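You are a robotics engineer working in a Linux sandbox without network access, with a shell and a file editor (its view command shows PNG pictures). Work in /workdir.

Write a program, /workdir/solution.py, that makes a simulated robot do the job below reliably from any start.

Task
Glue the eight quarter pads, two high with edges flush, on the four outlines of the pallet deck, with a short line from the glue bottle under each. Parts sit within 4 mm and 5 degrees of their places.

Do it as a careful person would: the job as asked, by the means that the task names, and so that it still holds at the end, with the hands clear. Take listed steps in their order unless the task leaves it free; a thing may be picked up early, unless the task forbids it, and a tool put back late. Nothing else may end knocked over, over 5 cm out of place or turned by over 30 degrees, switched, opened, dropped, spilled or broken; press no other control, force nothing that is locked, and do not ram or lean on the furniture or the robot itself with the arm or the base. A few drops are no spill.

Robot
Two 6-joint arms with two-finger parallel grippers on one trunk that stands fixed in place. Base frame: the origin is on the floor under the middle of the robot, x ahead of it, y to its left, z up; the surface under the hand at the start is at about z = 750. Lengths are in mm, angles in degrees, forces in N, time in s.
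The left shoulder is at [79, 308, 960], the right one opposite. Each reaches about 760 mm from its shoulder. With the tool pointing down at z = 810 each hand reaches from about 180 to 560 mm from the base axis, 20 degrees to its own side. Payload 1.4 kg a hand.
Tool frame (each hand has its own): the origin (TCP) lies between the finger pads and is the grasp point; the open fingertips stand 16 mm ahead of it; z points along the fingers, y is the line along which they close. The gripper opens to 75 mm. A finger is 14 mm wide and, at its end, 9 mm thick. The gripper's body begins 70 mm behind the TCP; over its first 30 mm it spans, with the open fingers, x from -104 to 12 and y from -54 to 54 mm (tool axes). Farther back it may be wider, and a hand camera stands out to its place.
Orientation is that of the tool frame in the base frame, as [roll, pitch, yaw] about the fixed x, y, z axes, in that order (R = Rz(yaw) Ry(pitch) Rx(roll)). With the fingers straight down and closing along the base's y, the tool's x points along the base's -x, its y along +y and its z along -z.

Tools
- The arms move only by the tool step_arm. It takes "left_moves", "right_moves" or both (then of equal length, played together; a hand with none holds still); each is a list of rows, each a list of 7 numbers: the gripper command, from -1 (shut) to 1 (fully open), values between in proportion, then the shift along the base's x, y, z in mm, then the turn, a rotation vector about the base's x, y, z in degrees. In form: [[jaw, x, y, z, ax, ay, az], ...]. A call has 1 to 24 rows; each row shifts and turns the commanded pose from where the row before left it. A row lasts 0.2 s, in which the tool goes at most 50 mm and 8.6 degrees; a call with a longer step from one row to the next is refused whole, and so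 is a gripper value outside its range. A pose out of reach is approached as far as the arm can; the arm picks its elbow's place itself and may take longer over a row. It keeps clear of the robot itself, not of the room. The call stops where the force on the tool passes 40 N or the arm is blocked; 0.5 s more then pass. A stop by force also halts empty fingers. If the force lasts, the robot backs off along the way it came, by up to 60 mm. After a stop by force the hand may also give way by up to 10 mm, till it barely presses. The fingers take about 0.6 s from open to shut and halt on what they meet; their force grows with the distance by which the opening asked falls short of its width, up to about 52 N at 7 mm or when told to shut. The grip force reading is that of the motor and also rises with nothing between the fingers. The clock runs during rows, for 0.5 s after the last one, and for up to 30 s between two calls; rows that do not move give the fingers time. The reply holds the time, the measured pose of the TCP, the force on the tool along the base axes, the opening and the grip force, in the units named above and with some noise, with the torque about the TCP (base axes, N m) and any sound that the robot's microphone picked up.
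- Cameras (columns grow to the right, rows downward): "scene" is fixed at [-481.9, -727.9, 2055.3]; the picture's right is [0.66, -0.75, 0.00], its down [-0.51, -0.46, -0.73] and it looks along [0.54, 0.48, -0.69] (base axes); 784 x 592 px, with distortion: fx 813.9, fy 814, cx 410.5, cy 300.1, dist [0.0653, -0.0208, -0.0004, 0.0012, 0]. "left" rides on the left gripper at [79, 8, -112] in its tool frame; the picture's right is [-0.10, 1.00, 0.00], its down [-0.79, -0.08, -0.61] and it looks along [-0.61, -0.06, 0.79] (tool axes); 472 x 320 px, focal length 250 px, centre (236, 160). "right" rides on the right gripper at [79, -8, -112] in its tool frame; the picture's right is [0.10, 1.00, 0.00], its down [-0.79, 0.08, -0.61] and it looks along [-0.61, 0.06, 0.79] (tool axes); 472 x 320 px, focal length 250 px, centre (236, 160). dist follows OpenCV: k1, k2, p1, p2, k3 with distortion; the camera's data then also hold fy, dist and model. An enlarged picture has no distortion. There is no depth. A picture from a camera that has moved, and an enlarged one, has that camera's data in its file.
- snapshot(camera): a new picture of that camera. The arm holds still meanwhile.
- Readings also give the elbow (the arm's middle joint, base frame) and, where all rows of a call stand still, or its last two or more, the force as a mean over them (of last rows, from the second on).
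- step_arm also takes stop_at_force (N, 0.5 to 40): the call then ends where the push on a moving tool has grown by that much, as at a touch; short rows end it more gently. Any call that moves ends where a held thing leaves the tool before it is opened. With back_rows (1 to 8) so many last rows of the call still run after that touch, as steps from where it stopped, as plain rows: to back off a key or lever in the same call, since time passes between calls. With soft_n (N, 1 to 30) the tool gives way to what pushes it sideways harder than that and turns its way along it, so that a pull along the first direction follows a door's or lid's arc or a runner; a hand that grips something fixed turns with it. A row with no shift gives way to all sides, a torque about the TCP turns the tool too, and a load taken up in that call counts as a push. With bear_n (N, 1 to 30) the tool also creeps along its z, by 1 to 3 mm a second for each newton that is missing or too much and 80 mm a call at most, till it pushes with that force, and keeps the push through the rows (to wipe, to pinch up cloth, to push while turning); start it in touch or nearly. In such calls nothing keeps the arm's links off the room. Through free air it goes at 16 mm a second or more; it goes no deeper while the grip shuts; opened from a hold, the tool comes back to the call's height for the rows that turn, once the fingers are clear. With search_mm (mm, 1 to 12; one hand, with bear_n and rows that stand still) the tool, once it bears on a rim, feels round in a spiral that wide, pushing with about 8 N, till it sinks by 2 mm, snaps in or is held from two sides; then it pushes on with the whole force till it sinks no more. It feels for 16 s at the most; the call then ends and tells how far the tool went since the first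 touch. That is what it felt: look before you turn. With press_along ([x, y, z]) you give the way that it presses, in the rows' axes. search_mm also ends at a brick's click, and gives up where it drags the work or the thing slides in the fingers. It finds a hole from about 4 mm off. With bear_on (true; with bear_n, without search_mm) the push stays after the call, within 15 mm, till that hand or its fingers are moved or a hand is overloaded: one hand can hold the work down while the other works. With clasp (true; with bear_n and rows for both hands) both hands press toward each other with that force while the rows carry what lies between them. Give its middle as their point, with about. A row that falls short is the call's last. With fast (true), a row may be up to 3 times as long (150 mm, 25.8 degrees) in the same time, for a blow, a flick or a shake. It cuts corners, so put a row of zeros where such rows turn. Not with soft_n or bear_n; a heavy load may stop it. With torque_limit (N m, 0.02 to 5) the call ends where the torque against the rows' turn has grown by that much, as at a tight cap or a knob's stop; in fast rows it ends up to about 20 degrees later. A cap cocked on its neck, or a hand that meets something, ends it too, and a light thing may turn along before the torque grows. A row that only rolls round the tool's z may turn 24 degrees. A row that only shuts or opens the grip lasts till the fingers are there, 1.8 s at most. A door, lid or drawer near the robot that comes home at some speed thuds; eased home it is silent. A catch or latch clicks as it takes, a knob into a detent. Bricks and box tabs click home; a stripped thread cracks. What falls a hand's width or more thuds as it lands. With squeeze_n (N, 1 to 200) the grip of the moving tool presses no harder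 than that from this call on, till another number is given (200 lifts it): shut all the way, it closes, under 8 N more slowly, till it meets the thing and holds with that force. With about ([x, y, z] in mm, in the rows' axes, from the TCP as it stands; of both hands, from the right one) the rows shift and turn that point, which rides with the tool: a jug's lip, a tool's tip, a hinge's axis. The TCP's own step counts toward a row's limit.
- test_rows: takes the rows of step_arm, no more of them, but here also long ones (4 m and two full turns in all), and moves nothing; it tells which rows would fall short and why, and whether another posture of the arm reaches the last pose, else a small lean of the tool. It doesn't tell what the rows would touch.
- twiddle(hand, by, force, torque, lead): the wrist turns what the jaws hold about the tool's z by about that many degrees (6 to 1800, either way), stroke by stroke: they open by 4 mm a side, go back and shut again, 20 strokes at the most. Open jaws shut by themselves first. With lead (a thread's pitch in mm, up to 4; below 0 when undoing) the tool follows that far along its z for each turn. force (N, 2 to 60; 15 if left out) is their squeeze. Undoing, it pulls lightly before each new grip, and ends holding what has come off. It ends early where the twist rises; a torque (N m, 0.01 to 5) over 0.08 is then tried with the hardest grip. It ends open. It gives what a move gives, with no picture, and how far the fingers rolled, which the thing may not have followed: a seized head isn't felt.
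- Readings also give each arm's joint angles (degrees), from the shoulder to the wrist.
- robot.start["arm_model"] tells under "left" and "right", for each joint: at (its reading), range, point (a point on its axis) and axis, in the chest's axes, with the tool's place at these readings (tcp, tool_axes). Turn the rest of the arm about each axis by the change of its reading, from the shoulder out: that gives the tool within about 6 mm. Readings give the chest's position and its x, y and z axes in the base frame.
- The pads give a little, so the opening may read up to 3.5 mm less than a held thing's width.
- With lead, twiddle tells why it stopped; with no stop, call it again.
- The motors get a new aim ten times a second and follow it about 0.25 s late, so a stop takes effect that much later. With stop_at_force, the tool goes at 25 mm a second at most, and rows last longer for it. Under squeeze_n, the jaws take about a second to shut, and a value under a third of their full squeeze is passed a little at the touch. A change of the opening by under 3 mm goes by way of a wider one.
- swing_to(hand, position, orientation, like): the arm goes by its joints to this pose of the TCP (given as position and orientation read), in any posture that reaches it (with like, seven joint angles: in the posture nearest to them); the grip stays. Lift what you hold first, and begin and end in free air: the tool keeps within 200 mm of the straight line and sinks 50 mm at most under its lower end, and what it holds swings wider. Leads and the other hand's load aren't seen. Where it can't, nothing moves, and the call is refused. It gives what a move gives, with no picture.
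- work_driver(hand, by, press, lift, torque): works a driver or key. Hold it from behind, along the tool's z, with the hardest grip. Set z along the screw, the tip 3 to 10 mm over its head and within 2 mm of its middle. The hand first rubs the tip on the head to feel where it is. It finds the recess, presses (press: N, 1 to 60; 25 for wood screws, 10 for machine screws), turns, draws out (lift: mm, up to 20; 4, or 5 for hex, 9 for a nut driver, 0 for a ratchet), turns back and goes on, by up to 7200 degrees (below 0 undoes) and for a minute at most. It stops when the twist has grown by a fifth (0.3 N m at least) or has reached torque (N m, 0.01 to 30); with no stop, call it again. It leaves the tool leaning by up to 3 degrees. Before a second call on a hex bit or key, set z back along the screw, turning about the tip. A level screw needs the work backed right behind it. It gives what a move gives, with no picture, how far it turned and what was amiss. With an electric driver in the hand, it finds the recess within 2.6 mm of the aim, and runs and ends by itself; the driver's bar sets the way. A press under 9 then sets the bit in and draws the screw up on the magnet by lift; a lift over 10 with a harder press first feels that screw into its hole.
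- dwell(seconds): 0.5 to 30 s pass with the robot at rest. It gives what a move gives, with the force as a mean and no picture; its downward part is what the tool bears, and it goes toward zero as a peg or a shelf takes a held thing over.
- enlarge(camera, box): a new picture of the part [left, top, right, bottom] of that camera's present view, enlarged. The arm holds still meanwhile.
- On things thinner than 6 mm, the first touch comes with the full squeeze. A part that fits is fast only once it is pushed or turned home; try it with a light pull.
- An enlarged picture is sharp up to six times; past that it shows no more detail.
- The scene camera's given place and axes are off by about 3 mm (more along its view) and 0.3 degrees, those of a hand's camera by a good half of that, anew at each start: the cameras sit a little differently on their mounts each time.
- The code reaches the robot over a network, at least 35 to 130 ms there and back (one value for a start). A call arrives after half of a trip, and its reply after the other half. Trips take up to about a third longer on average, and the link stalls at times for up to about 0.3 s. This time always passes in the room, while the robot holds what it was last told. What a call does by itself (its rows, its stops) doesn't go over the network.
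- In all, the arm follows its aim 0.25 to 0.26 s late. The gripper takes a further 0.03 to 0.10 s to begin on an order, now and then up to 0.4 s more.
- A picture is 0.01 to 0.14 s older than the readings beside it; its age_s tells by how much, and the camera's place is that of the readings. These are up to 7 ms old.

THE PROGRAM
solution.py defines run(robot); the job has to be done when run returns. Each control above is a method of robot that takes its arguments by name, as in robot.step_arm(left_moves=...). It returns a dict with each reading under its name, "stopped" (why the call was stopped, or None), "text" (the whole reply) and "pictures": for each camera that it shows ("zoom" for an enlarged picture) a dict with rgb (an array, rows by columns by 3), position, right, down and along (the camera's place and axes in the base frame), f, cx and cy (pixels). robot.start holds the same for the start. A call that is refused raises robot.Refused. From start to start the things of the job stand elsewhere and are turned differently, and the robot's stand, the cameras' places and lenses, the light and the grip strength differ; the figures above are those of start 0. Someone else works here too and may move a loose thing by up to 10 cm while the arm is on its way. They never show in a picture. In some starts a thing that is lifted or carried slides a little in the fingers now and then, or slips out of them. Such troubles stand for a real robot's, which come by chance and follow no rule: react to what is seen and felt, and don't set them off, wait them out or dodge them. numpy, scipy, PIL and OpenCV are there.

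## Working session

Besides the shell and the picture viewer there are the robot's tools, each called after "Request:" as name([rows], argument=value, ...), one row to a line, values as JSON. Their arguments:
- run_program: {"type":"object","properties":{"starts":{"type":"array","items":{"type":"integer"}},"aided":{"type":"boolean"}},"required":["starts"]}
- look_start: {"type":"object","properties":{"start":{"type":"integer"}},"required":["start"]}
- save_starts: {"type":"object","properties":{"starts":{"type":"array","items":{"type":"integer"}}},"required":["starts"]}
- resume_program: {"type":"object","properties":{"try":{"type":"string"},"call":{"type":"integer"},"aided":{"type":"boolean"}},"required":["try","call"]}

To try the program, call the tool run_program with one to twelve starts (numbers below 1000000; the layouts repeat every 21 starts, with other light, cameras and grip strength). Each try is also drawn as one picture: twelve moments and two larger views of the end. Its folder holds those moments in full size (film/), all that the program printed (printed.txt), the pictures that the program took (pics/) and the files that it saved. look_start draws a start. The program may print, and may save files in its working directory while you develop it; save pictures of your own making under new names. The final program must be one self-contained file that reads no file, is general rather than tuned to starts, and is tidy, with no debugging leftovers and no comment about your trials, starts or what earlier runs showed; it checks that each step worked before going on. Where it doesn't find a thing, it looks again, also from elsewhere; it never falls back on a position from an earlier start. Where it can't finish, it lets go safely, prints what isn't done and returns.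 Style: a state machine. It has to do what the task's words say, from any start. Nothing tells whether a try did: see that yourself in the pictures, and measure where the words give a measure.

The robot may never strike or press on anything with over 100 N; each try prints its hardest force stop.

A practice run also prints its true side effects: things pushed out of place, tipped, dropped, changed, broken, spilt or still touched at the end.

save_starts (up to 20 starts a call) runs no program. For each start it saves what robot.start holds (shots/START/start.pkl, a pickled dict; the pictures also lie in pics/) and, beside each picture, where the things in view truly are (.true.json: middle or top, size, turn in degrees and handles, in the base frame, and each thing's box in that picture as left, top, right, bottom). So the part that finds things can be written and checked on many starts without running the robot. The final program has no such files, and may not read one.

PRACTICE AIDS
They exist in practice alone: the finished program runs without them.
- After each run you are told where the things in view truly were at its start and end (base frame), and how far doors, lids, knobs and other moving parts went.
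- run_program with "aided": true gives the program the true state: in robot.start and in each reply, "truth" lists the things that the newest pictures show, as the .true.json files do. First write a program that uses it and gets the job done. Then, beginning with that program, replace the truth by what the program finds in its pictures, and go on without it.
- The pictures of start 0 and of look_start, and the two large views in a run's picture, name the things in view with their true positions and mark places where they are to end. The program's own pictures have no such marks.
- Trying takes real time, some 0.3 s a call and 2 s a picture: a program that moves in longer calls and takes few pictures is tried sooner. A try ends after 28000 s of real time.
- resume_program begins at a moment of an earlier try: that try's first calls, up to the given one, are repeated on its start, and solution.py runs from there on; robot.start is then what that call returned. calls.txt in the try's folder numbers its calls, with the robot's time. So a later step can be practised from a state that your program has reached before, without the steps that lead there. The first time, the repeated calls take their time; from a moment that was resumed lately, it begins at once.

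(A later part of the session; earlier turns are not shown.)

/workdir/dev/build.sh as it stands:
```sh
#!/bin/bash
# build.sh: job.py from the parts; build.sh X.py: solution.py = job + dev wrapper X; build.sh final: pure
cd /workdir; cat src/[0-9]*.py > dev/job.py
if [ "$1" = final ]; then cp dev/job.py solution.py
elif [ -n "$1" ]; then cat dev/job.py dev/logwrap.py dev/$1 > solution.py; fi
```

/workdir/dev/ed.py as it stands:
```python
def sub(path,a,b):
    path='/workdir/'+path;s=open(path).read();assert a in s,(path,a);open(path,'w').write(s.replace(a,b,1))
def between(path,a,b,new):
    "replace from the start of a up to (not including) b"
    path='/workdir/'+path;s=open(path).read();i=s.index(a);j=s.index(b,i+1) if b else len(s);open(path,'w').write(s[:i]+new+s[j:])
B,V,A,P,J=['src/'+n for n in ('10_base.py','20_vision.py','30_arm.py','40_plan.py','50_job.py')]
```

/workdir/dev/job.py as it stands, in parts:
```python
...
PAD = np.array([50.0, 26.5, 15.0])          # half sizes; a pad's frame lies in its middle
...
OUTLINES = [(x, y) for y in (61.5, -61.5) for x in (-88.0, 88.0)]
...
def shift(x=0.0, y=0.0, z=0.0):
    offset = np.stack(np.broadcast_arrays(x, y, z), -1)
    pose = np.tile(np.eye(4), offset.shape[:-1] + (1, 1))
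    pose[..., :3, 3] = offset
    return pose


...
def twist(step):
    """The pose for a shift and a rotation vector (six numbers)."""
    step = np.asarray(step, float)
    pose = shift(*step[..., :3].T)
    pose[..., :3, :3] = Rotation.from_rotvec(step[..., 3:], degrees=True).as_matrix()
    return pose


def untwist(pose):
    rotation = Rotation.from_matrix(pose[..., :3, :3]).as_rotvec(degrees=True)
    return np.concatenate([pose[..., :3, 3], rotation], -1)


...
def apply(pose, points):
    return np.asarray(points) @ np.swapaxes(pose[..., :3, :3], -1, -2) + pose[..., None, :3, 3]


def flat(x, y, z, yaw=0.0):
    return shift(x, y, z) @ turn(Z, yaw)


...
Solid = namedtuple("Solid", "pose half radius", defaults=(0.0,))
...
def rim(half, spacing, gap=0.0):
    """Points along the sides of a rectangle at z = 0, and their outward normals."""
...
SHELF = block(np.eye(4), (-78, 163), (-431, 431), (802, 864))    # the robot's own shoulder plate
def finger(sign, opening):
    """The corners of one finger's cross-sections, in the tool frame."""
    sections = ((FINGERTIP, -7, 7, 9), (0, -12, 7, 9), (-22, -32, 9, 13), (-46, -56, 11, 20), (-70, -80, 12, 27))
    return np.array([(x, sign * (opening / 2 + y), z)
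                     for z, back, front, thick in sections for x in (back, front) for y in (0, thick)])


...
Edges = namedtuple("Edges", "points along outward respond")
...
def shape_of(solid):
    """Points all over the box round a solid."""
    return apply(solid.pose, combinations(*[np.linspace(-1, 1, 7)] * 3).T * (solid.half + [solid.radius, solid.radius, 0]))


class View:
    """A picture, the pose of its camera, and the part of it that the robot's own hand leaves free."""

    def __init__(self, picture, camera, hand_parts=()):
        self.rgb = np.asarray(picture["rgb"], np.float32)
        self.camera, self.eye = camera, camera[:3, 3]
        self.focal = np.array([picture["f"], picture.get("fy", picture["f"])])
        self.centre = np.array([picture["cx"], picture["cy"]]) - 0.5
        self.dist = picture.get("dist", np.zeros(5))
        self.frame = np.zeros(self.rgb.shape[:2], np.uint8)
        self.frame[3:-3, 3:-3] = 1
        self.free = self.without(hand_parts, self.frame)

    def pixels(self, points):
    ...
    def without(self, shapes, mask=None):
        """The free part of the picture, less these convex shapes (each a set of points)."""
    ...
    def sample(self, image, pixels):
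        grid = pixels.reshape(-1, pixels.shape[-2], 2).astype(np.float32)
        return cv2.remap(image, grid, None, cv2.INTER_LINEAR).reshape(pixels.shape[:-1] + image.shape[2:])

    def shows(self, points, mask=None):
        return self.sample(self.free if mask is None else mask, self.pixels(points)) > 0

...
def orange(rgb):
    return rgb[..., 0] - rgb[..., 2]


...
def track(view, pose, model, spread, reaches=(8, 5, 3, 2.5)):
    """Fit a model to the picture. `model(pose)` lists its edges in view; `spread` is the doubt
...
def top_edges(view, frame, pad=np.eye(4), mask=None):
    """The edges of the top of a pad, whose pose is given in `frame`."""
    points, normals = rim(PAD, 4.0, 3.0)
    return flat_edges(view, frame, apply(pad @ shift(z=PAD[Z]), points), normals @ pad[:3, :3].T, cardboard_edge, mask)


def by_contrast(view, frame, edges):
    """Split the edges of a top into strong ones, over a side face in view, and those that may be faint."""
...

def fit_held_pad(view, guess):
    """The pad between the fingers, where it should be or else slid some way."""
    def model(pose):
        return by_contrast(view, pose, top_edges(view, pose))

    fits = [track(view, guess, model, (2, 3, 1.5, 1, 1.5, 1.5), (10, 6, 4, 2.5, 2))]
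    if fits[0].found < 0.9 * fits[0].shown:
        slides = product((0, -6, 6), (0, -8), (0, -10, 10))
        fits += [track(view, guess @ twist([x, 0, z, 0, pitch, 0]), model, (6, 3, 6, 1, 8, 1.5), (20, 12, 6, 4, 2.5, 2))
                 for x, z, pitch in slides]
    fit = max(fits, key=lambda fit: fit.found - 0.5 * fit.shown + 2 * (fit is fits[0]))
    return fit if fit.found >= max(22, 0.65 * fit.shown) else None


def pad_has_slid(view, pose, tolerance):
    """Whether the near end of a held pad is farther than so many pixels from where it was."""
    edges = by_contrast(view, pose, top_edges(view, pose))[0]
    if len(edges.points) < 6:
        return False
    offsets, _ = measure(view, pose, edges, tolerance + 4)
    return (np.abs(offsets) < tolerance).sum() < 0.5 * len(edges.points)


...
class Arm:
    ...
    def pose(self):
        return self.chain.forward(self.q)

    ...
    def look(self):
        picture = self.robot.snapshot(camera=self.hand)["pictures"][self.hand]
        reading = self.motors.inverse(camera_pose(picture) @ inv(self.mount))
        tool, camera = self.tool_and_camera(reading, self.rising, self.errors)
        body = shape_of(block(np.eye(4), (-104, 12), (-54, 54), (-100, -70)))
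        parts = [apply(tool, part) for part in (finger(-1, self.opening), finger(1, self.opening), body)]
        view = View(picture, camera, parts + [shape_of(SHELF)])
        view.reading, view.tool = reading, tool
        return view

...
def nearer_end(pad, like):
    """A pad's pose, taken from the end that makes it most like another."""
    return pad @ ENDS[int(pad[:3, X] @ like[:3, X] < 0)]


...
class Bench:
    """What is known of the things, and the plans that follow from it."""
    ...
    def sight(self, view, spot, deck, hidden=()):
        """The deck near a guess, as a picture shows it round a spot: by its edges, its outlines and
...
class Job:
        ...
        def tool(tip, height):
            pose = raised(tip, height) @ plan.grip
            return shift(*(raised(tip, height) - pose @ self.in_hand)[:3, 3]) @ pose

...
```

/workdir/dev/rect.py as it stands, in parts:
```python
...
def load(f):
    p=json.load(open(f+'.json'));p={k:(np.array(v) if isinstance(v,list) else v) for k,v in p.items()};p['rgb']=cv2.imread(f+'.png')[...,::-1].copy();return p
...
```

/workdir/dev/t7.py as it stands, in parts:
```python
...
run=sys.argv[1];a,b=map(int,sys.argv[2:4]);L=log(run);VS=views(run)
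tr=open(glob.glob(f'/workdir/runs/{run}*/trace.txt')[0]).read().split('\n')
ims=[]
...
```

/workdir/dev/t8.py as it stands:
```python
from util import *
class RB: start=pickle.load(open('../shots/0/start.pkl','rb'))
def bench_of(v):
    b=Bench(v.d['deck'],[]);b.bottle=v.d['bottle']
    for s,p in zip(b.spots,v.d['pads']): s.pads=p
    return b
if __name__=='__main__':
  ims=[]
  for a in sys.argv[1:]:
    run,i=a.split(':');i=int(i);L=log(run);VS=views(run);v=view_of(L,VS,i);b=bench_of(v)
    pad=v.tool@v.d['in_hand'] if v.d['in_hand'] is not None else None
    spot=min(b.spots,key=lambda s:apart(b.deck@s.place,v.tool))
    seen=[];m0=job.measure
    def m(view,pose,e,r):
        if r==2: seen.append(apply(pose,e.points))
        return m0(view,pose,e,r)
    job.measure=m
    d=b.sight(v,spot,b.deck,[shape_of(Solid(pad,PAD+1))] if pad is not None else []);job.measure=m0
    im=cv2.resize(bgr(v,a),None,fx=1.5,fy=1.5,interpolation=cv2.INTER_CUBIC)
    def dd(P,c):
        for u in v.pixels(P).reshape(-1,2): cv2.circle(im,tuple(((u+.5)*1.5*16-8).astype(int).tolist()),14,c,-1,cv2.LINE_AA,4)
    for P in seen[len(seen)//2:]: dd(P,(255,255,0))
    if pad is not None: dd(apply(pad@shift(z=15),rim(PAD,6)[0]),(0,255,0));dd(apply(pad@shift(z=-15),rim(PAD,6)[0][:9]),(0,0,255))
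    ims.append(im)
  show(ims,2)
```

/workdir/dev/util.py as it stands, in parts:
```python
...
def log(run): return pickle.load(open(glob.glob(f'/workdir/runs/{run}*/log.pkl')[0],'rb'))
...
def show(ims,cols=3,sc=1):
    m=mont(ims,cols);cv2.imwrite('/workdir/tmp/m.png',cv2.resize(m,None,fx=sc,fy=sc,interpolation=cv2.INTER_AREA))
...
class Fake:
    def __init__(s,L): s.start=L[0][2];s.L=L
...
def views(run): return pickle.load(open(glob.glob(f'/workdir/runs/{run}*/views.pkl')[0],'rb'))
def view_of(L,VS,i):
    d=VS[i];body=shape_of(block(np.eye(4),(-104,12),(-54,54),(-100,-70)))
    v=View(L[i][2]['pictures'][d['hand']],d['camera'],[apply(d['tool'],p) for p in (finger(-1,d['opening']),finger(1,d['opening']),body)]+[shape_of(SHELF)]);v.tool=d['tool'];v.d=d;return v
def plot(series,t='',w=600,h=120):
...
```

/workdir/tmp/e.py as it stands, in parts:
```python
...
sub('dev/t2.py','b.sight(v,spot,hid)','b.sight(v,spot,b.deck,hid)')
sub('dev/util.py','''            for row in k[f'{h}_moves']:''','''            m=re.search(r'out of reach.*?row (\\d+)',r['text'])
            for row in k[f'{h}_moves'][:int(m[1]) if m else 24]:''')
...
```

View /workdir/tmp/m.png

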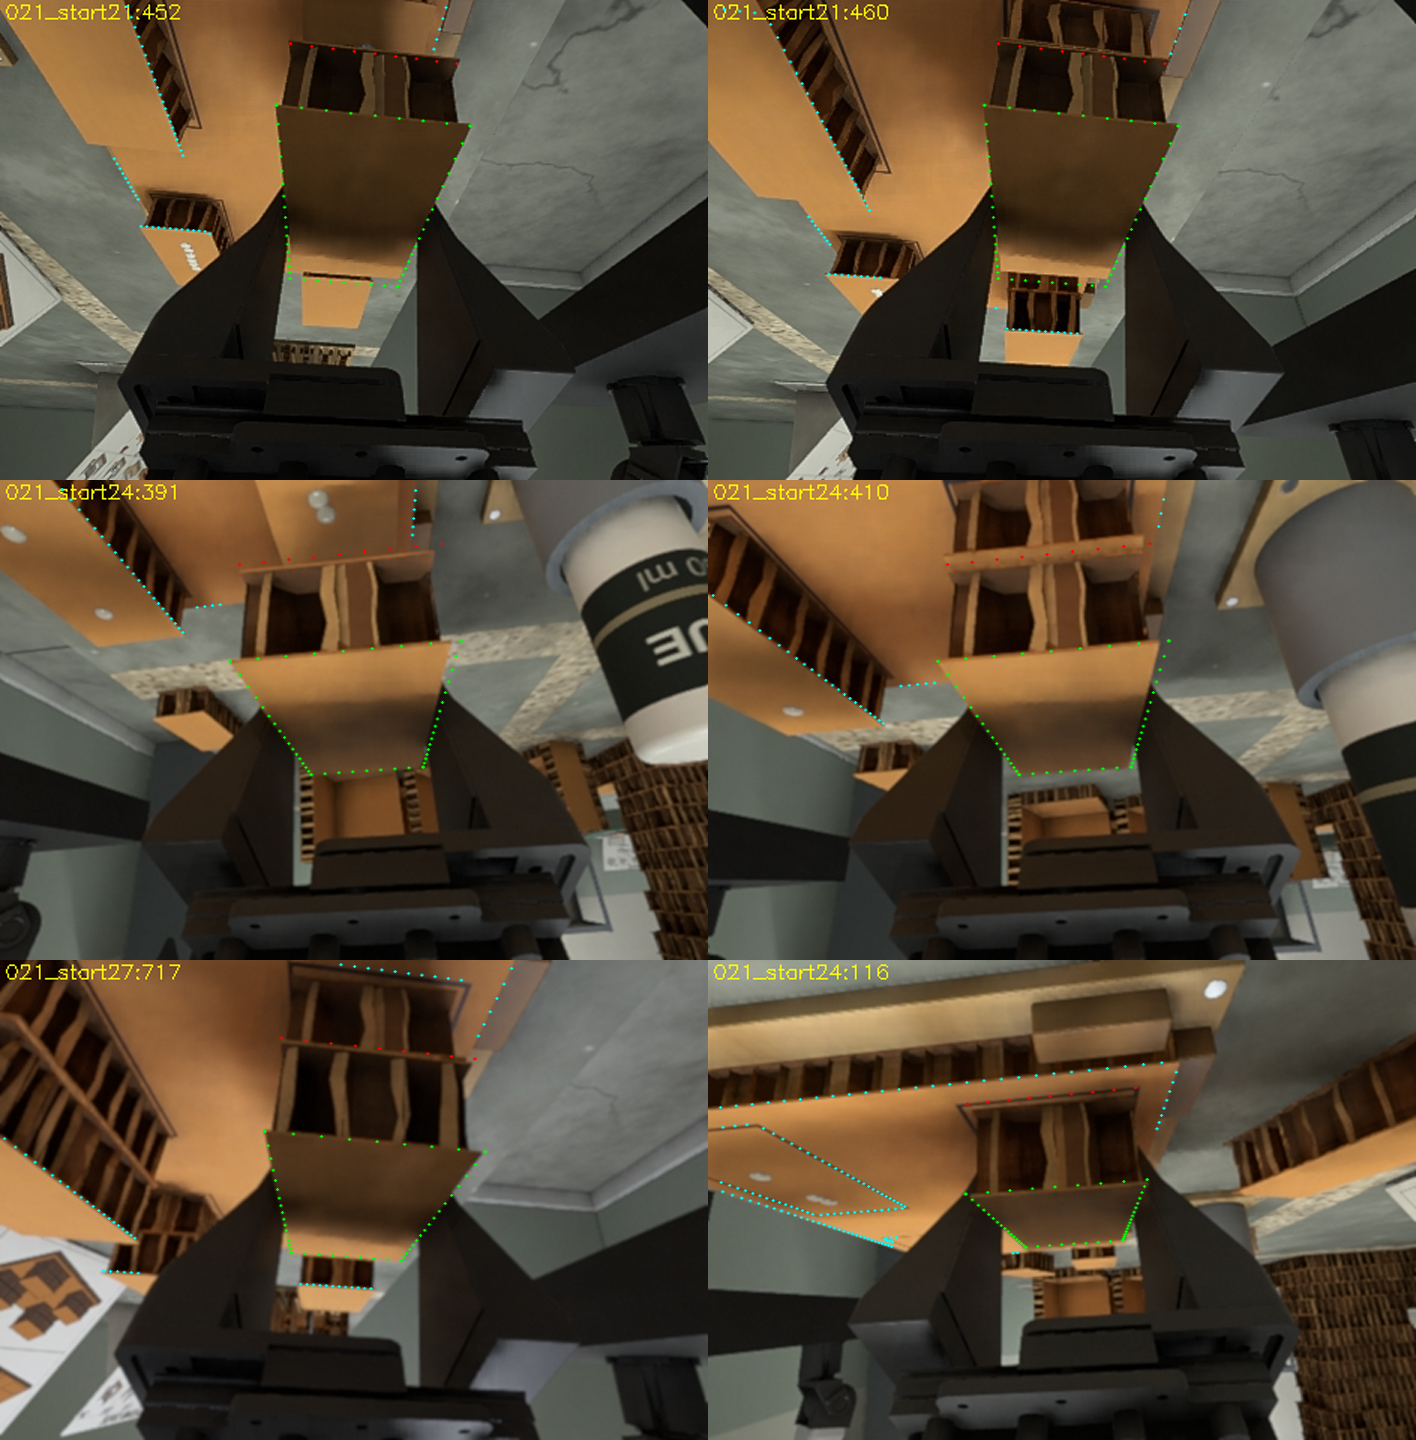

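```bash
cd /workdir/dev; cat > g_collect.py <<'E'
# gather gauge pictures: (run, call, view, guess)
from util import *
out=[]
for run in sys.argv[1:]:
    L=log(run);VS=views(run);tr=open(glob.glob(f'/workdir/runs/{run}*/trace.txt')[0]).read().split('\n')
    for n,l in enumerate(tr):
        if '== pick' in l: pk=l.split('== pick')[1].split('->')[0];first=True
        if '== gauge_pad' in l:
            i=int(l.split('#')[1].split()[0]);i=min(k for k in VS if k>i)
            if VS[i]['holding']!='pad': continue
            v=view_of(L,VS,i);j=min(k for k in VS if k>i);t=min([x for x in L[i][2].get('truth',[]) if 'quarter' in x['name']] or [None],key=lambda x:x and norm(np.array(x['centre'])-v.tool[:3,3]))
            out.append(dict(name=f'{run[4:]}:{i}',view=v,guess=VS[i]['in_hand'],after=VS[j]['in_hand'],first=first,grip=re.sub(r'\[.*?\]','',pk),truth=t));first=False
pickle.dump(out,open('gauges.pkl','wb'));print(len(out))
E
python g_collect.py 021_start21 021_start24 021_start27 021_start33 021_start38 021_start39 021_start31
cat > g_show.py <<'E'
from util import *
def crop(g,pose,t=''):
    v=g['view'];im=cv2.resize(np.clip(v.rgb,0,255).astype(np.uint8)[...,::-1],None,fx=1.5,fy=1.5,interpolation=cv2.INTER_CUBIC)
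    def dd(P,c):
        for u in v.pixels(P).reshape(-1,2): cv2.circle(im,tuple(((u+.5)*1.5*16-8).astype(int).tolist()),12,c,-1,cv2.LINE_AA,4)
    if pose is not None: dd(apply(v.tool@pose@shift(z=15),rim(PAD,8)[0]),(0,255,0));dd(apply(v.tool@pose@shift(z=-15),rim(PAD,8)[0][:7]),(255,255,0))
    im=im[:345,190:520].copy();cv2.putText(im,g['name'][5:]+t,(3,12),0,.42,(0,255,255));return im
if __name__=='__main__':
    G=pickle.load(open('gauges.pkl','rb'))
    for g in G:
        if g['after'] is not None:
            d=untwist(inv(g['guess'])@g['after'])
            if np.abs(d[[0,2,4]]).max()>1.5: print(g['name'],g['grip'],g['first'],d.round(1),g['truth'] and g['truth']['tilt'])
    S=[g for g in G if g['name'] in sys.argv[1:]]
    if S: show([crop(g,g['after']) for g in S],4)
E
python g_show.py
```

```text
74
start21:121  left  t-0 b-0 r0 y-0  True [-0.6  0.4  2.5  0.1 -0.1 -0.1] 0
start21:157  left  t-0 b-0 r0 y-0  False [-0.6  0.1 -5.6  0.1  0.9  0.7] 1
start21:227  right  t10 b-0 r0 y-0  True [-1.7  0.2 -1.  -0.1 -0.9 -0.3] 1
start21:288  left  t28 b24 r0 y-0  True [-1.9  2.3 -4.5 -0.  10.5 -0.1] 1
start21:293  left  t28 b24 r0 y-0  False [-0.3 -2.7  0.8  0.1 -4.6 -0.4] 4
start21:445  right  t20 b-0 r0 y-0  False [-0.2  0.  -4.1  0.1  1.4  0.3] 2
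start21:450  right  t20 b-0 r0 y-0  False [ 1.1 -0.6 -8.8 -0.6 -1.8 -0.6] 2
start21:520  left  t-0 b-0 r0 y-0  False [-0.1  0.  -6.   0.   0.9 -0.1] 1
start24:227  left  t-0 b-0 r0 y-0  True [-1.7 -1.3 -0.6 -0.1  0.6 -0.6] 0
start24:389  left  t28 b-0 r0 y-0  True [-1.7 -1.1  1.2 -0.2  0.3 -0.3] 0
start27:160  left  t10 b-0 r0 y-0  True [ 1.8 -0.4 -0.2  0.1 -0.2  0.6] 1
start27:240  left  t10 b-0 r0 y-0  True [-3.1  0.6  3.5  0.1  2.   0.7] 1
start27:394  left  t10 b-0 r0 y-0  True [-6.8  1.6  6.  -0.5  3.5 -1. ] 1
start33:201  right  t35 b-0 r0 y-0  True [ 5.8  4.2 -5.7  0.1  2.2 -0. ] 0
start33:208  right  t35 b-0 r0 y-0  False [-2.9 -2.5 -0.1 -0.1 -2.6 -1.4] 0
start33:232  left  t-0 b-0 r0 y-0  True [ 1.4 -0.5 -3.4  0.2  0.4 -0. ] 0
start33:396  right  t-20 b-0 r0 y-0  True [ 1.6 -0.2 -0.3  0.4  0.3 -0.2] 0
start33:503  left  t-0 b-0 r0 y-0  False [-0.2  0.  -3.9  0.1  0.3 -0.1] 1
start33:531  right  t10 b-0 r0 y-0  False [-0.3 -0.1 -3.9 -0.1  1.  -0. ] 1
start33:536  right  t10 b-0 r0 y-0  False [-0.7 -0.  -6.6 -0.3  1.1 -0.2] 1
start31:118  left  t-10 b-0 r0 y-0  False [-0.8  0.3 -5.9  0.4  1.6  0.1] 1
start31:216  right  t35 b12 r0 y-0  True [ 0.7  2.3  2.   0.3 -0.8  0. ] 0
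start31:714  left  t-0 b-0 r0 y-0  False [  0.1   0.1 -10.9   0.1  -1.9   0.2] 2
```

```bash
cd /workdir/dev; python g_show.py start21:288 start21:293 start21:450 start24:389 start27:240 start27:394 start33:201 start33:208 start31:216 start33:232 start24:227 start21:121 >/dev/null; sed -n 1,200p ../runs/021_start27/trace.txt | grep -n -A14 '#2[34][0-9] == pick' | cut -c1-150 | head -40
```

```text
71: 395.7 #231 == pick left [315. -83.] t10 b-0 r0 y-0 -> 1 9
72- 405.0 #238   hand [-0.43 -1.64 -0.89  0.14 -0.03  0.17] 52.1 (26, 42)
73- 406.8 #239 == gauge_pad left
74- 406.8 #240   hand [ 1.77 -1.01 -4.8  -0.1   1.96 -0.48] 52.1 (35, 38)
75- 406.8 #240 == lay left
76- 409.6 #242   sight None 43 108 err 
77- 410.8 #244   sight None 41 108 err 
78- 412.0 #245 !! trouble the deck isn't where it was
79- 412.0 #245 == recover left
80- 415.7 #247 == set_down left
81- 425.6 #254 == pick right [ 436. -129.] t10 b-0 r0 y-0 -> 3 8
82- 442.1 #261   hand [ 0.16  0.66 -1.71 -0.15  0.12  0.05] 52.1 (72, 72)
83- 443.9 #262 == gauge_pad right
84- 443.9 #263   hand [ 0.28  0.62 -1.15  0.03 -0.04  0.43] 52.1 (36, 37)
85- 443.9 #263 == lay right
```

View /workdir/tmp/m.png

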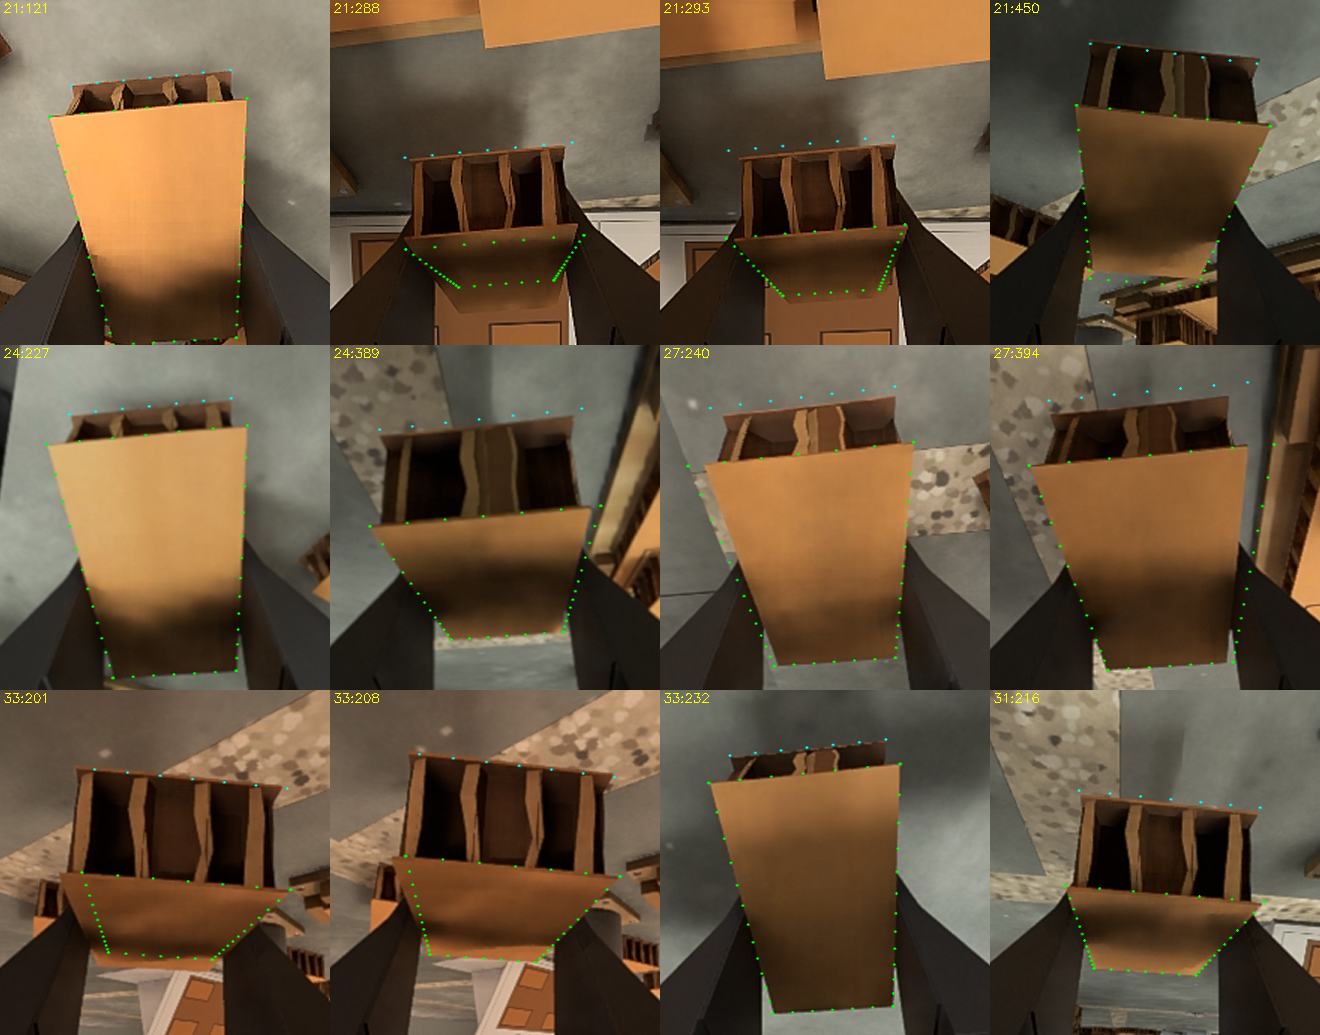

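```bash
cd /workdir/dev; python - <<'E'
from ed import *
between(V,'def fit_held_pad','def pad_has_slid','''def search(view, guess, edges, spread, rate):
    """Find a model far from a guess, by trying many poses and closing in on the best of them.
    `rate(inside, outside)` tells how much two colours look like the two sides of its edges."""
    random, spread = np.random.default_rng(0), np.asarray(spread, float)
    image = cv2.GaussianBlur(view.rgb, (0, 0), 0.7)
    best = np.zeros((1, 6))
    for scatter, gap in ((1.0, 6.0), (0.35, 4.5), (0.2, 3.0), (0.12, 2.0), (0.07, 1.5), (0.04, 1.5)):
        states = best[random.integers(len(best), size=1500)] + scatter * spread * random.normal(size=(1500, 6))
        states[:len(best)] = best
        poses = guess @ twist(states)
        at = view.pixels(apply(poses, edges.points))
        along = view.pixels(apply(poses, edges.points + edges.along)) - at
        across = along[..., ::-1] * [gap, -gap] / (norm(along, axis=-1, keepdims=True) + 1e-9)
        across *= np.sign(((view.pixels(apply(guess, edges.points + edges.outward)) - view.pixels(apply(guess, edges.points)))
                           * across[0]).sum(-1, keepdims=True))
        scores = rate(view.sample(image, at - across), view.sample(image, at + across)).mean(1)
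        order = np.argsort(0.004 * ((states / (spread + 1e-6)) ** 2).sum(1) - scores)[:40]
        best = states[order]
    return guess @ twist(best[0]), scores[order[0]]


def cardboard_rim(inside, outside):
    tinted = np.clip((orange(inside) / (inside[..., 0] + 8) - 0.25) / 0.15, 0, 1)
    return tinted * np.tanh(norm(np.log((outside + 8) / (inside + 8)), axis=-1) / 0.5)


def held_edges(view, pose):
    """The edges of a held pad: those of its top and, where that shows, the lower one of its near end."""
    groups = by_contrast(view, pose, top_edges(view, pose, mask=view.beyond_body))
    if apply(inv(pose), [view.eye])[0, X] < -PAD[X] - 10:
        points = np.linspace(-PAD, PAD * [-1, 1, -1], 22)[1:-1]
        points = points[view.shows(apply(pose, points), view.frame)]
        groups.append(Edges(points, 0 * points + [0, 1, 0], 0 * points + [0, 0, -1], faint_edge))
    return groups


def fit_held_pad(view, guess):
    """The pad between the fingers, where it should be or else slid some way."""
    edges = Edges(*[np.concatenate(part) for part in list(zip(*held_edges(view, guess)))[:3]], None)
    pose, score = search(view, guess, edges, (3.0, 1.0, 6.0, 0.4, 6.0, 0.5), cardboard_rim)
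    fit = track(view, pose, lambda pose: held_edges(view, pose), (0.7, 0.4, 0.7, 0.3, 0.6, 0.3), (2.5, 2))
    view.score = score
    return fit if score > 0.4 and fit.found >= 0.6 * fit.shown else None


''')
sub(V,'''        self.free = self.without(hand_parts, self.frame)
''','''        self.beyond_body = self.without(body, self.frame)
        self.free = self.without(fingers, self.beyond_body)
''')
sub(V,'def __init__(self, picture, camera, hand_parts=()):','def __init__(self, picture, camera, body, fingers):')
sub(A,'''        parts = [apply(tool, part) for part in (finger(-1, self.opening), finger(1, self.opening), body)]
        view = View(picture, camera, parts + [shape_of(SHELF)])
''','''        fingers = [apply(tool, finger(sign, self.opening)) for sign in (-1, 1)]
        view = View(picture, camera, [apply(tool, body), shape_of(SHELF)], fingers)
''')
sub('dev/util.py',"[apply(d['tool'],p) for p in (finger(-1,d['opening']),finger(1,d['opening']),body)]+[shape_of(SHELF)])","[apply(d['tool'],body),shape_of(SHELF)],[apply(d['tool'],finger(s,d['opening'])) for s in (-1,1)])")
E
./build.sh; cd /workdir/dev; python g_collect.py 021_start21 021_start24 021_start27 021_start33 021_start38 021_start39 021_start31
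cat > g_test.py <<'E'
from g_show import *
G=pickle.load(open('gauges.pkl','rb'));t0=time.time();ims=[];prev=None
for g in G:
    v=g['view'];guess=g['guess'] if g['first'] or prev is None else prev
    f=fit_held_pad(v,v.tool@guess);p=f and inv(v.tool)@f.pose;prev=p
    d=untwist(inv(guess)@p).round(1) if f else None
    g['d']=d;g['y']=f and p[1,3]
    if f is None or np.abs(d[[0,2,4]]).max()>1.5 or v.score<.55 or '-v' in sys.argv: print(g['name'],g['grip'],int(g['first']),d,f'{v.score:.2f}',f and (f.found,f.shown,round(p[1,3],1)),'tilt',f and round(np.degrees(np.arccos(f.pose[2,2])),1),g['truth'] and g['truth']['tilt'])
    if g['name'] in sys.argv: ims.append(crop(g,p))
print((time.time()-t0)/len(G));D=np.array([g['d'] for g in G if g['first'] and g['d'] is not None]);print(np.median(D,0),np.median(np.abs(D),0))
if ims: show(ims,4)
E
python g_test.py start21:288 start21:293 start21:450 start24:389 start27:240 start27:394 start33:201 start33:208 start31:216 start33:232 start24:227 start21:121
```

```text
74
start21:121  left  t-0 b-0 r0 y-0  1 [-0.5  0.6  2.6 -0.1 -0.3  0.1] 0.88 (89, 92, np.float64(0.2)) tilt 0.6 0
start21:157  left  t-0 b-0 r0 y-0  0 [-0.3 -0.1 -6.1  0.   0.6  0.3] 0.88 (92, 92, np.float64(0.2)) tilt 0.8 1
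start21:288  left  t28 b24 r0 y-0  1 [3.4 1.6 0.5 0.1 0.3 0.1] 0.73 (79, 92, np.float64(0.3)) tilt 0.7 1
start21:293  left  t28 b24 r0 y-0  0 [-0.4 -0.1 -2.7  0.   3.3 -0.1] 0.73 (70, 92, np.float64(0.2)) tilt 4.3 4
start21:440  right  t20 b-0 r0 y-0  1 [ 1.7  0.1 -1.2  0.1 -0.7  0.1] 0.88 (88, 92, np.float64(0.2)) tilt 1.2 1
start21:445  right  t20 b-0 r0 y-0  0 [-0.2 -0.1 -4.   0.1  1.3  0. ] 0.90 (87, 92, np.float64(0.1)) tilt 0.8 2
start21:450  right  t20 b-0 r0 y-0  0 [ -0.   -0.1 -10.6   0.    0.9   0.1] 0.88 (87, 92, np.float64(0.1)) tilt 1.5 2
start21:520  left  t-0 b-0 r0 y-0  0 [ 0.1 -0.1 -6.2 -0.1  0.7 -0.2] 0.84 (89, 92, np.float64(0.3)) tilt 1.2 1
start24:105  left  t35 b24 r0 y-0  1 [ 3.3  0.3 -0.4 -0.1  1.3  0.2] 0.78 (78, 92, np.float64(-1.3)) tilt 2.5 2
start24:130  right  t10 b-0 r0 y-0  1 [ 1.9  0.1 -0.2 -0.1 -1.6 -0.2] 0.81 (79, 92, np.float64(-0.7)) tilt 1.6 0
start24:192  right  t35 b12 r0 y-0  1 [ 3.  -2.5 -0.2  0.2 -0.5  0.3] 0.73 (75, 92, np.float64(-0.5)) tilt 0.7 0
start24:358  left  t20 b12 r0 y-0  1 [ 2.9 -0.1 -0.2 -0.3 -1.3  0. ] 0.85 (83, 92, np.float64(-1.2)) tilt 0.8 1
start24:389  left  t28 b-0 r0 y-0  1 [ 2.1 -2.2 -0.2 -0.1 -0.  -0.2] 0.86 (81, 92, np.float64(-1.1)) tilt 0.3 0
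start24:472  right  t10 b-0 r0 y-0  1 [ 2.5  0.2 -0.2 -0.1 -0.8 -0.2] 0.86 (76, 92, np.float64(-0.7)) tilt 0.9 0
start27:160  left  t10 b-0 r0 y-0  1 [ 2.9 -0.6 -0.4 -0.1  0.1  0.4] 0.87 (77, 92, np.float64(0.2)) tilt 0.4 1
start27:194  left  t10 b-0 r0 y-0  1 [ 1.7 -0.9 -0.9 -0.1 -0.5  0.2] 0.87 (75, 92, np.float64(0.2)) tilt 0.3 1
start27:240  left  t10 b-0 r0 y-0  1 [ 1.8  1.7 -1.1 -0.2 -0.6  0.3] 0.87 (81, 92, np.float64(0.1)) tilt 0.7 1
start27:337  left  t10 b-0 r0 y-0  1 [ 2.1 -0.6 -0.3 -0.1 -0.5  0.2] 0.88 (76, 92, np.float64(0.2)) tilt 0.2 1
start27:635  left  t10 b-0 r0 y-0  1 [ 2.3  0.3  0.7  0.  -1.4 -0.4] 0.86 (57, 62, np.float64(0.0)) tilt 1.2 1
start33:208  right  t35 b-0 r0 y-0  0 [-0.7  0.1 -4.2  0.2  0.9 -0. ] 0.82 (73, 92, np.float64(-0.1)) tilt 0.5 0
start33:232  left  t-0 b-0 r0 y-0  1 [ 2.2 -0.6 -4.4 -0.1 -0.4  0.3] 0.93 (84, 92, np.float64(-1.0)) tilt 0.7 0
start33:396  right  t-20 b-0 r0 y-0  1 [ 1.6 -0.1 -0.1  0.1  0.5  0. ] 0.86 (71, 72, np.float64(0.1)) tilt 0.7 0
start33:496  left  t-0 b-0 r0 y-0  1 [ 1.9 -1.3 -1.3 -0.  -0.2  0.3] 0.92 (88, 92, np.float64(-1.0)) tilt 0.3 0
start33:503  left  t-0 b-0 r0 y-0  0 [-0.  -0.  -4.3 -0.2  0.   0.1] 0.92 (85, 92, np.float64(-1.0)) tilt 1.5 1
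start33:531  right  t10 b-0 r0 y-0  0 [-0.1 -0.  -4.2  0.   1.1  0.1] 0.90 (81, 92, np.float64(-0.1)) tilt 0.4 1
start33:536  right  t10 b-0 r0 y-0  0 [ 0.2 -0.  -7.8  0.1  0.4 -0. ] 0.89 (91, 92, np.float64(-0.0)) tilt 0.9 1
start38:137  left  t20 b12 r0 y-0  1 [ 1.6  1.2 -1.1  0.1 -1.2 -0.1] 0.81 (81, 92, np.float64(-0.5)) tilt 0.9 0
start38:181  right  t10 b12 r0 y-0  1 [ 2.7 -1.9 -2.1 -0.1 -0.   0.3] 0.89 (86, 92, np.float64(-0.6)) tilt 0.4 0
start39:164  right  t20 b12 r0 y-0  1 [ 2.1 -1.3 -0.2 -0.2 -0.1 -0.5] 0.79 (72, 92, np.float64(-1.4)) tilt 0.4 0
start31:111  left  t-10 b-0 r0 y-0  1 [ 1.8  1.3 -1.  -0.1  0.5 -0.1] 0.90 (92, 92, np.float64(0.6)) tilt 0.4 0
start31:118  left  t-10 b-0 r0 y-0  0 [-0.7  0.  -6.5 -0.   1.2 -0.1] 0.88 (92, 92, np.float64(0.6)) tilt 1.6 1
start31:141  right  t35 b12 r0 y-0  1 [ 2.  -0.4 -0.2  0.2 -0.3  0. ] 0.78 (78, 92, np.float64(-0.0)) tilt 0.1 1
start31:216  right  t35 b12 r0 y-0  1 [ 3.   2.2  2.2  0.  -0.3 -0.1] 0.78 (78, 92, np.float64(-0.0)) tilt 0.6 0
start31:714  left  t-0 b-0 r0 y-0  0 [  0.2   0.1 -11.4   0.1  -2.3   0. ] 0.90 (87, 92, np.float64(0.6)) tilt 3.1 2
start31:737  left  t35 b12 r0 y-0  1 [ 3.   0.3  0.  -0.3  0.  -0.1] 0.70 (75, 92, np.float64(0.6)) tilt 0.6 1
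0.21771853356748014
[ 1.  -0.1 -0.4  0.  -0.3  0. ] [1.1 0.8 0.5 0.1 0.4 0.2]
```

View /workdir/tmp/m.png

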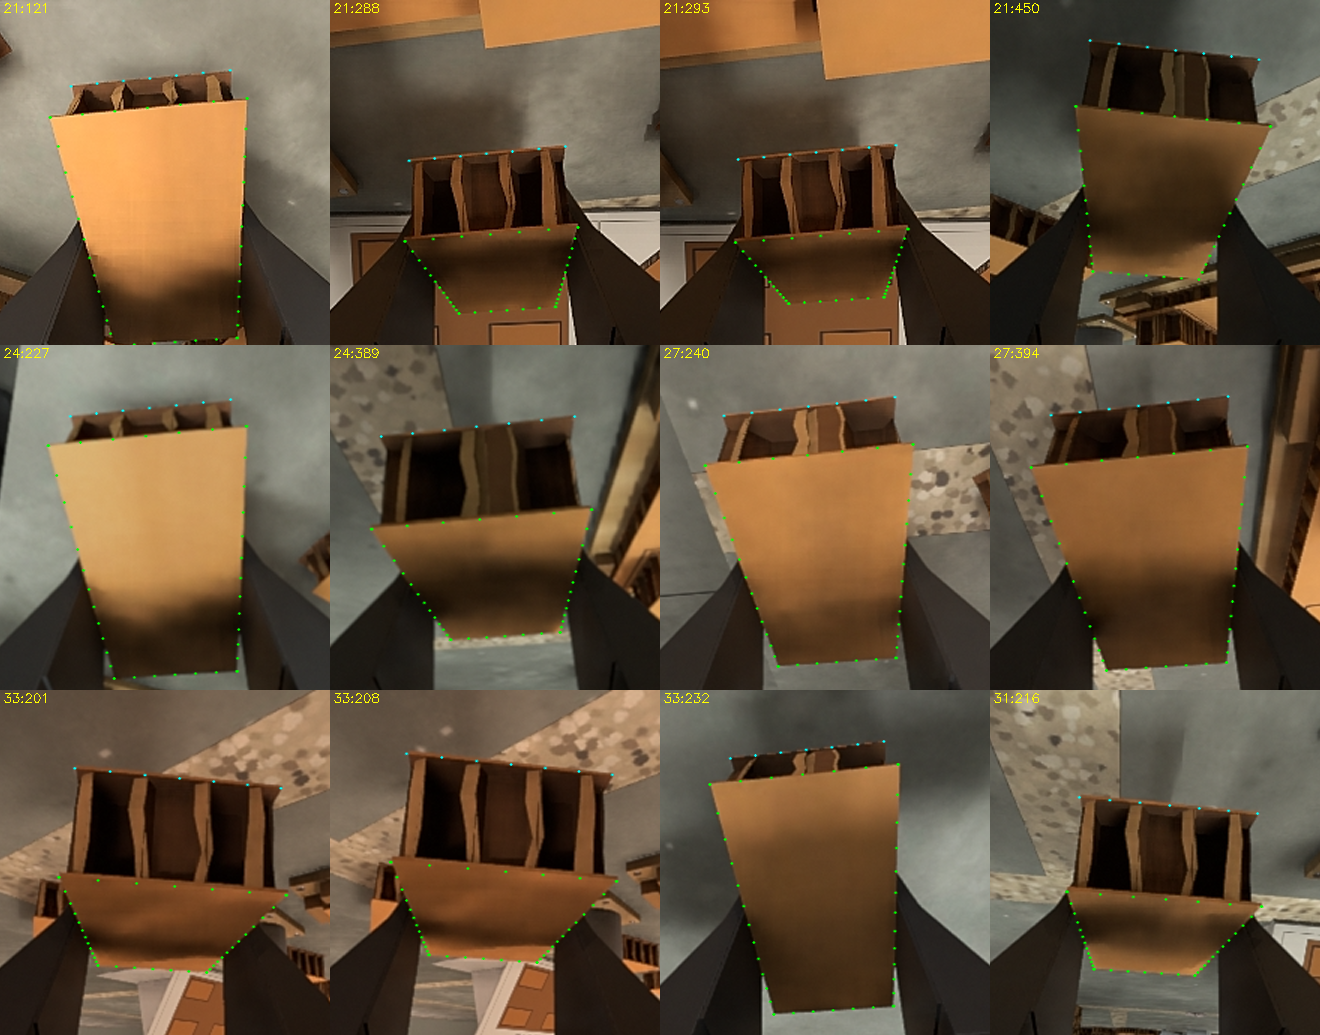

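```bash
cd /workdir/dev; cat > l_collect.py <<'E'
# gather lays: gauge view, guess, then the sight views with truth (pad in true deck frame)
from util import *
out=[]
for run in sys.argv[1:]:
    L=log(run);VS=views(run);tr=open(glob.glob(f'/workdir/runs/{run}*/trace.txt')[0]).read().split('\n');dk=None
    decks=[(i,x) for i,(n,k,r) in enumerate(L) for x in r.get('truth',[]) if 'deck' in x['name']]
    for n,l in enumerate(tr):
        if '== pick' in l: pk=re.sub(r'\[.*?\]','',l.split('== pick')[1]).split('->')
        if '== lay' in l:
            i=int(l.split('#')[1].split()[0]);end=next(x for x in tr[n+1:] if '==' in x);j=int(end.split('#')[1].split()[0])
            S=[k for k in sorted(VS) if i<k<=j and VS[k]['holding']=='pad'];sl=[int(x.split('#')[1].split()[0]) for x in tr[n+1:n+20] if 'SLID' in x]
            S=[k for k in S if k not in sl]
            if not S: continue
            spot=int(pk[1].split()[0]);T=[]
            for k in S:
                d=[x for q,x in decks if q<=k+5][-1];D=flat(*d['centre'][:2],773,d['yaw'])@shift(*OUTLINES[spot]);e=VS[k]['tool']@VS[k]['in_hand']
                x=min([x for x in L[k][2]['truth'] if 'quarter' in x['name']],key=lambda x:norm(np.array(x['centre'])-e[:3,3]));T.append(untwist(inv(D)@nearer_end(flat(*x['centre'],x['yaw']),D)))
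            A=[k for k in sorted(VS) if k<=j][-1]
            out.append(dict(name=f'{run[4:]}:{i}',grip=pk[0],spot=spot,gauge=view_of(L,VS,i),views=[view_of(L,VS,k) for k in S],calls=S,truth=T,after=view_of(L,VS,A) if VS[A]['holding'] is None else None))
pickle.dump(out,open('lays.pkl','wb'));print(len(out))
E
python l_collect.py 021_start21 021_start24 021_start27 021_start33 021_start38 021_start39 021_start31
cat > l_test.py <<'E'
from t8 import *
G=pickle.load(open('lays.pkl','rb'));R=[]
for g in G:
    v=g['gauge'];f=fit_held_pad(v,v.tool@v.d['in_hand'])
    if not f: print(g['name'],'no gauge');continue
    ih=inv(v.tool)@f.pose;b=bench_of(g['views'][0]);spot=b.spots[g['spot']];deck=b.deck;o=[];doubt=None
    for v,t in zip(g['views'],g['truth']):
        pad=v.tool@ih;d=b.sight(v,spot,deck,[shape_of(Solid(pad,PAD+1))],*([len(o)>0] if 'again' in Bench.sight.__code__.co_varnames else []))
        if d is None: o.append(None);continue
        deck=d;S=deck@spot.place;e=untwist(inv(S)@nearer_end(pad,S));sg=np.sign(pad[:3,0]@S[:3,0]);o.append((t-e)[:3]*[sg,sg,1])
    ok=[x for x in o if x is not None]
    tilt=np.degrees(np.arcsin(-inv(ih)[0,2]));tilt=-tilt
    if ok: R.append([*ok[-1],*ok[0],tilt,len(spot.pads)])
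    if len(ok)<len(o) or norm(ok[-1][:2])>1.5 or '-v' in sys.argv: print(g['name'],g['grip'],'spot',g['spot'],'L',len(spot.pads),*[None if x is None else x.round(1) for x in o[:1]+o[-1:]])
R=np.array(R)
for n,k in (('all',R[:,6]<99),('t<15',R[:,6]<15),('t>15',R[:,6]>15),('L0',R[:,7]==0),('L1',R[:,7]==1)): print(n,k.sum(),'last',R[k,:3].mean(0),R[k,:3].std(0),'first',R[k,3:6].mean(0),R[k,3:6].std(0))
E
python l_test.py
```

```text
Traceback (most recent call last):
  File "/workdir/dev/l_collect.py", line 10, in <module>
    i=int(l.split('#')[1].split()[0]);end=next(x for x in tr[n+1:] if '==' in x);j=int(end.split('#')[1].split()[0])
                                          ~~~~^^^^^^^^^^^^^^^^^^^^^^^^^^^^^^^^^^
StopIteration
Traceback (most recent call last):
  File "/workdir/dev/l_test.py", line 2, in <module>
    G=pickle.load(open('lays.pkl','rb'));R=[]
                  ~~~~^^^^^^^^^^^^^^^^^
FileNotFoundError: [Errno 2] No such file or directory: 'lays.pkl'
```

```bash
cd /workdir/dev; sed -i "s/end=next(x for x in tr\[n+1:\] if '==' in x)/end=next((x for x in tr[n+1:] if '==' in x),'#9999 ')/" l_collect.py; python l_collect.py 021_start21 021_start24 021_start27 021_start33 021_start38 021_start39 021_start31; python l_test.py
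```

```text
65
start21:450  right  t20 b-0 r0 y-0  spot 3 L 1 [-2.  -1.6  2.7] [-2.3 -1.1  3.5]
start24:105  left  t35 b24 r0 y-0  spot 0 L 0 [-1.7  0.6  0.9] [-2.3 -0.9  1. ]
start24:192  right  t35 b12 r0 y-0  spot 1 L 0 [-1.4 -0.2  0.2] [-2.7  0.1 -1.1]
start24:472  right  t10 b-0 r0 y-0  spot 3 L 1 [-1.6  1.2  0.6] [-1.8  1.   0.4]
start27:160  left  t10 b-0 r0 y-0  spot 1 L 0 [-0.2  0.4  0.7] [2.  1.9 2.2]
start27:194  left  t10 b-0 r0 y-0  spot 1 L 0 None None
start27:217  left  t10 b-0 r0 y-0  spot 1 L 0 None None
start27:240  left  t10 b-0 r0 y-0  spot 1 L 0 None None
start27:337  left  t10 b-0 r0 y-0  spot 1 L 0 [1.7 1.1 1.1] [0.1 2.2 3.3]
start27:688  right  t28 b-0 r0 y-0  spot 3 L 1 [-2.6 -0.1  0.5] [-3.8 -0.6  0.4]
start33:208  right  t35 b-0 r0 y-0  spot 1 L 0 [-5.1 -4.7  5.1] [-5.8 -4.9  5.7]
start33:462  right  t-20 b-0 r0 y-0  spot 1 L 1 [-0.8 -0.3 -0.1] [-1.6 -0.2  0.9]
start33:503  left  t-0 b-0 r0 y-0  spot 2 L 1 [-0.9 -0.6  0.6] [-1.2 -1.   1.3]
start38:137  left  t20 b12 r0 y-0  spot 1 L 0 [-1.7 -0.8  0.3] [-1.6  0.1  0.5]
start38:181  right  t10 b12 r0 y-0  spot 3 L 0 [-1.3 -0.4  1.2] [-1.9  0.   0.9]
start39:129  left  t20 b-0 r0 y-0  spot 0 L 0 [-0.5  0.8  0.3] [-1.3 -0.9  0.1]
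start39:164  right  t20 b12 r0 y-0  spot 1 L 0 [-0.3  0.3 -0.3] [-1.6  0.5  0.1]
start31:141  right  t35 b12 r0 y-0  spot 1 L 0 [-1.9 -0.4 -2.6] [-1.9 -0.9 -2.5]
start31:216  right  t35 b12 r0 y-0  spot 1 L 0 [-1.7 -0.1  0.6] [-1.7  0.  -0.4]
start31:737  left  t35 b12 r0 y-0  spot 1 L 1 [-1.6 -0.7  0.9] [-3.4 -0.2  0.3]
all 62 last [-1.02 -0.12  0.78] [1.09 0.86 1.84] first [-0.66 -0.18  0.78] [1.04 0.86 1.48]
t<15 42 last [-0.71  0.03  0.92] [0.7  0.66 1.93] first [-0.44 -0.06  0.85] [0.75 0.68 1.53]
t>15 20 last [-1.67 -0.43  0.49] [1.44 1.13 1.6 ] first [-1.11 -0.45  0.65] [1.36 1.11 1.37]
L0 34 last [-1.   -0.1   0.75] [1.23 1.07 2.27] first [-0.64 -0.19  0.71] [1.14 1.05 1.67]
L1 28 last [-1.05 -0.14  0.82] [0.91 0.5  1.13] first [-0.68 -0.17  0.88] [0.9  0.56 1.2 ]
```

```bash
cd /workdir/dev; python - <<'E'
from util import *
G=pickle.load(open('gauges.pkl','rb'));ims=[]
for g in G:
    if g['name'] in 'start21:288 start24:105 start27:688 start31:737 start27:160 start21:121'.split():
        v=g['view'];f=fit_held_pad(v,v.tool@g['guess']);P=apply(f.pose,[(-50,y,z) for z in (15,-15) for y in np.linspace(-26.5,26.5,9)]);u=v.pixels(P)
        x0,y0=(u.min(0)-8).astype(int);im=np.clip(v.rgb[y0:y0+100,x0:x0+116]*1.3,0,255).astype(np.uint8)[...,::-1];im=cv2.resize(im,None,fx=4,fy=4,interpolation=cv2.INTER_CUBIC)
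        for p in u: cv2.circle(im,tuple((((p-[x0,y0])+.5)*4-.5).round().astype(int).tolist()),1,(0,255,0),-1)
        cv2.putText(im,g['name'],(3,12),0,.42,(0,255,255));ims.append(im)
show(ims,3)
E
```

```text
(no output)
```

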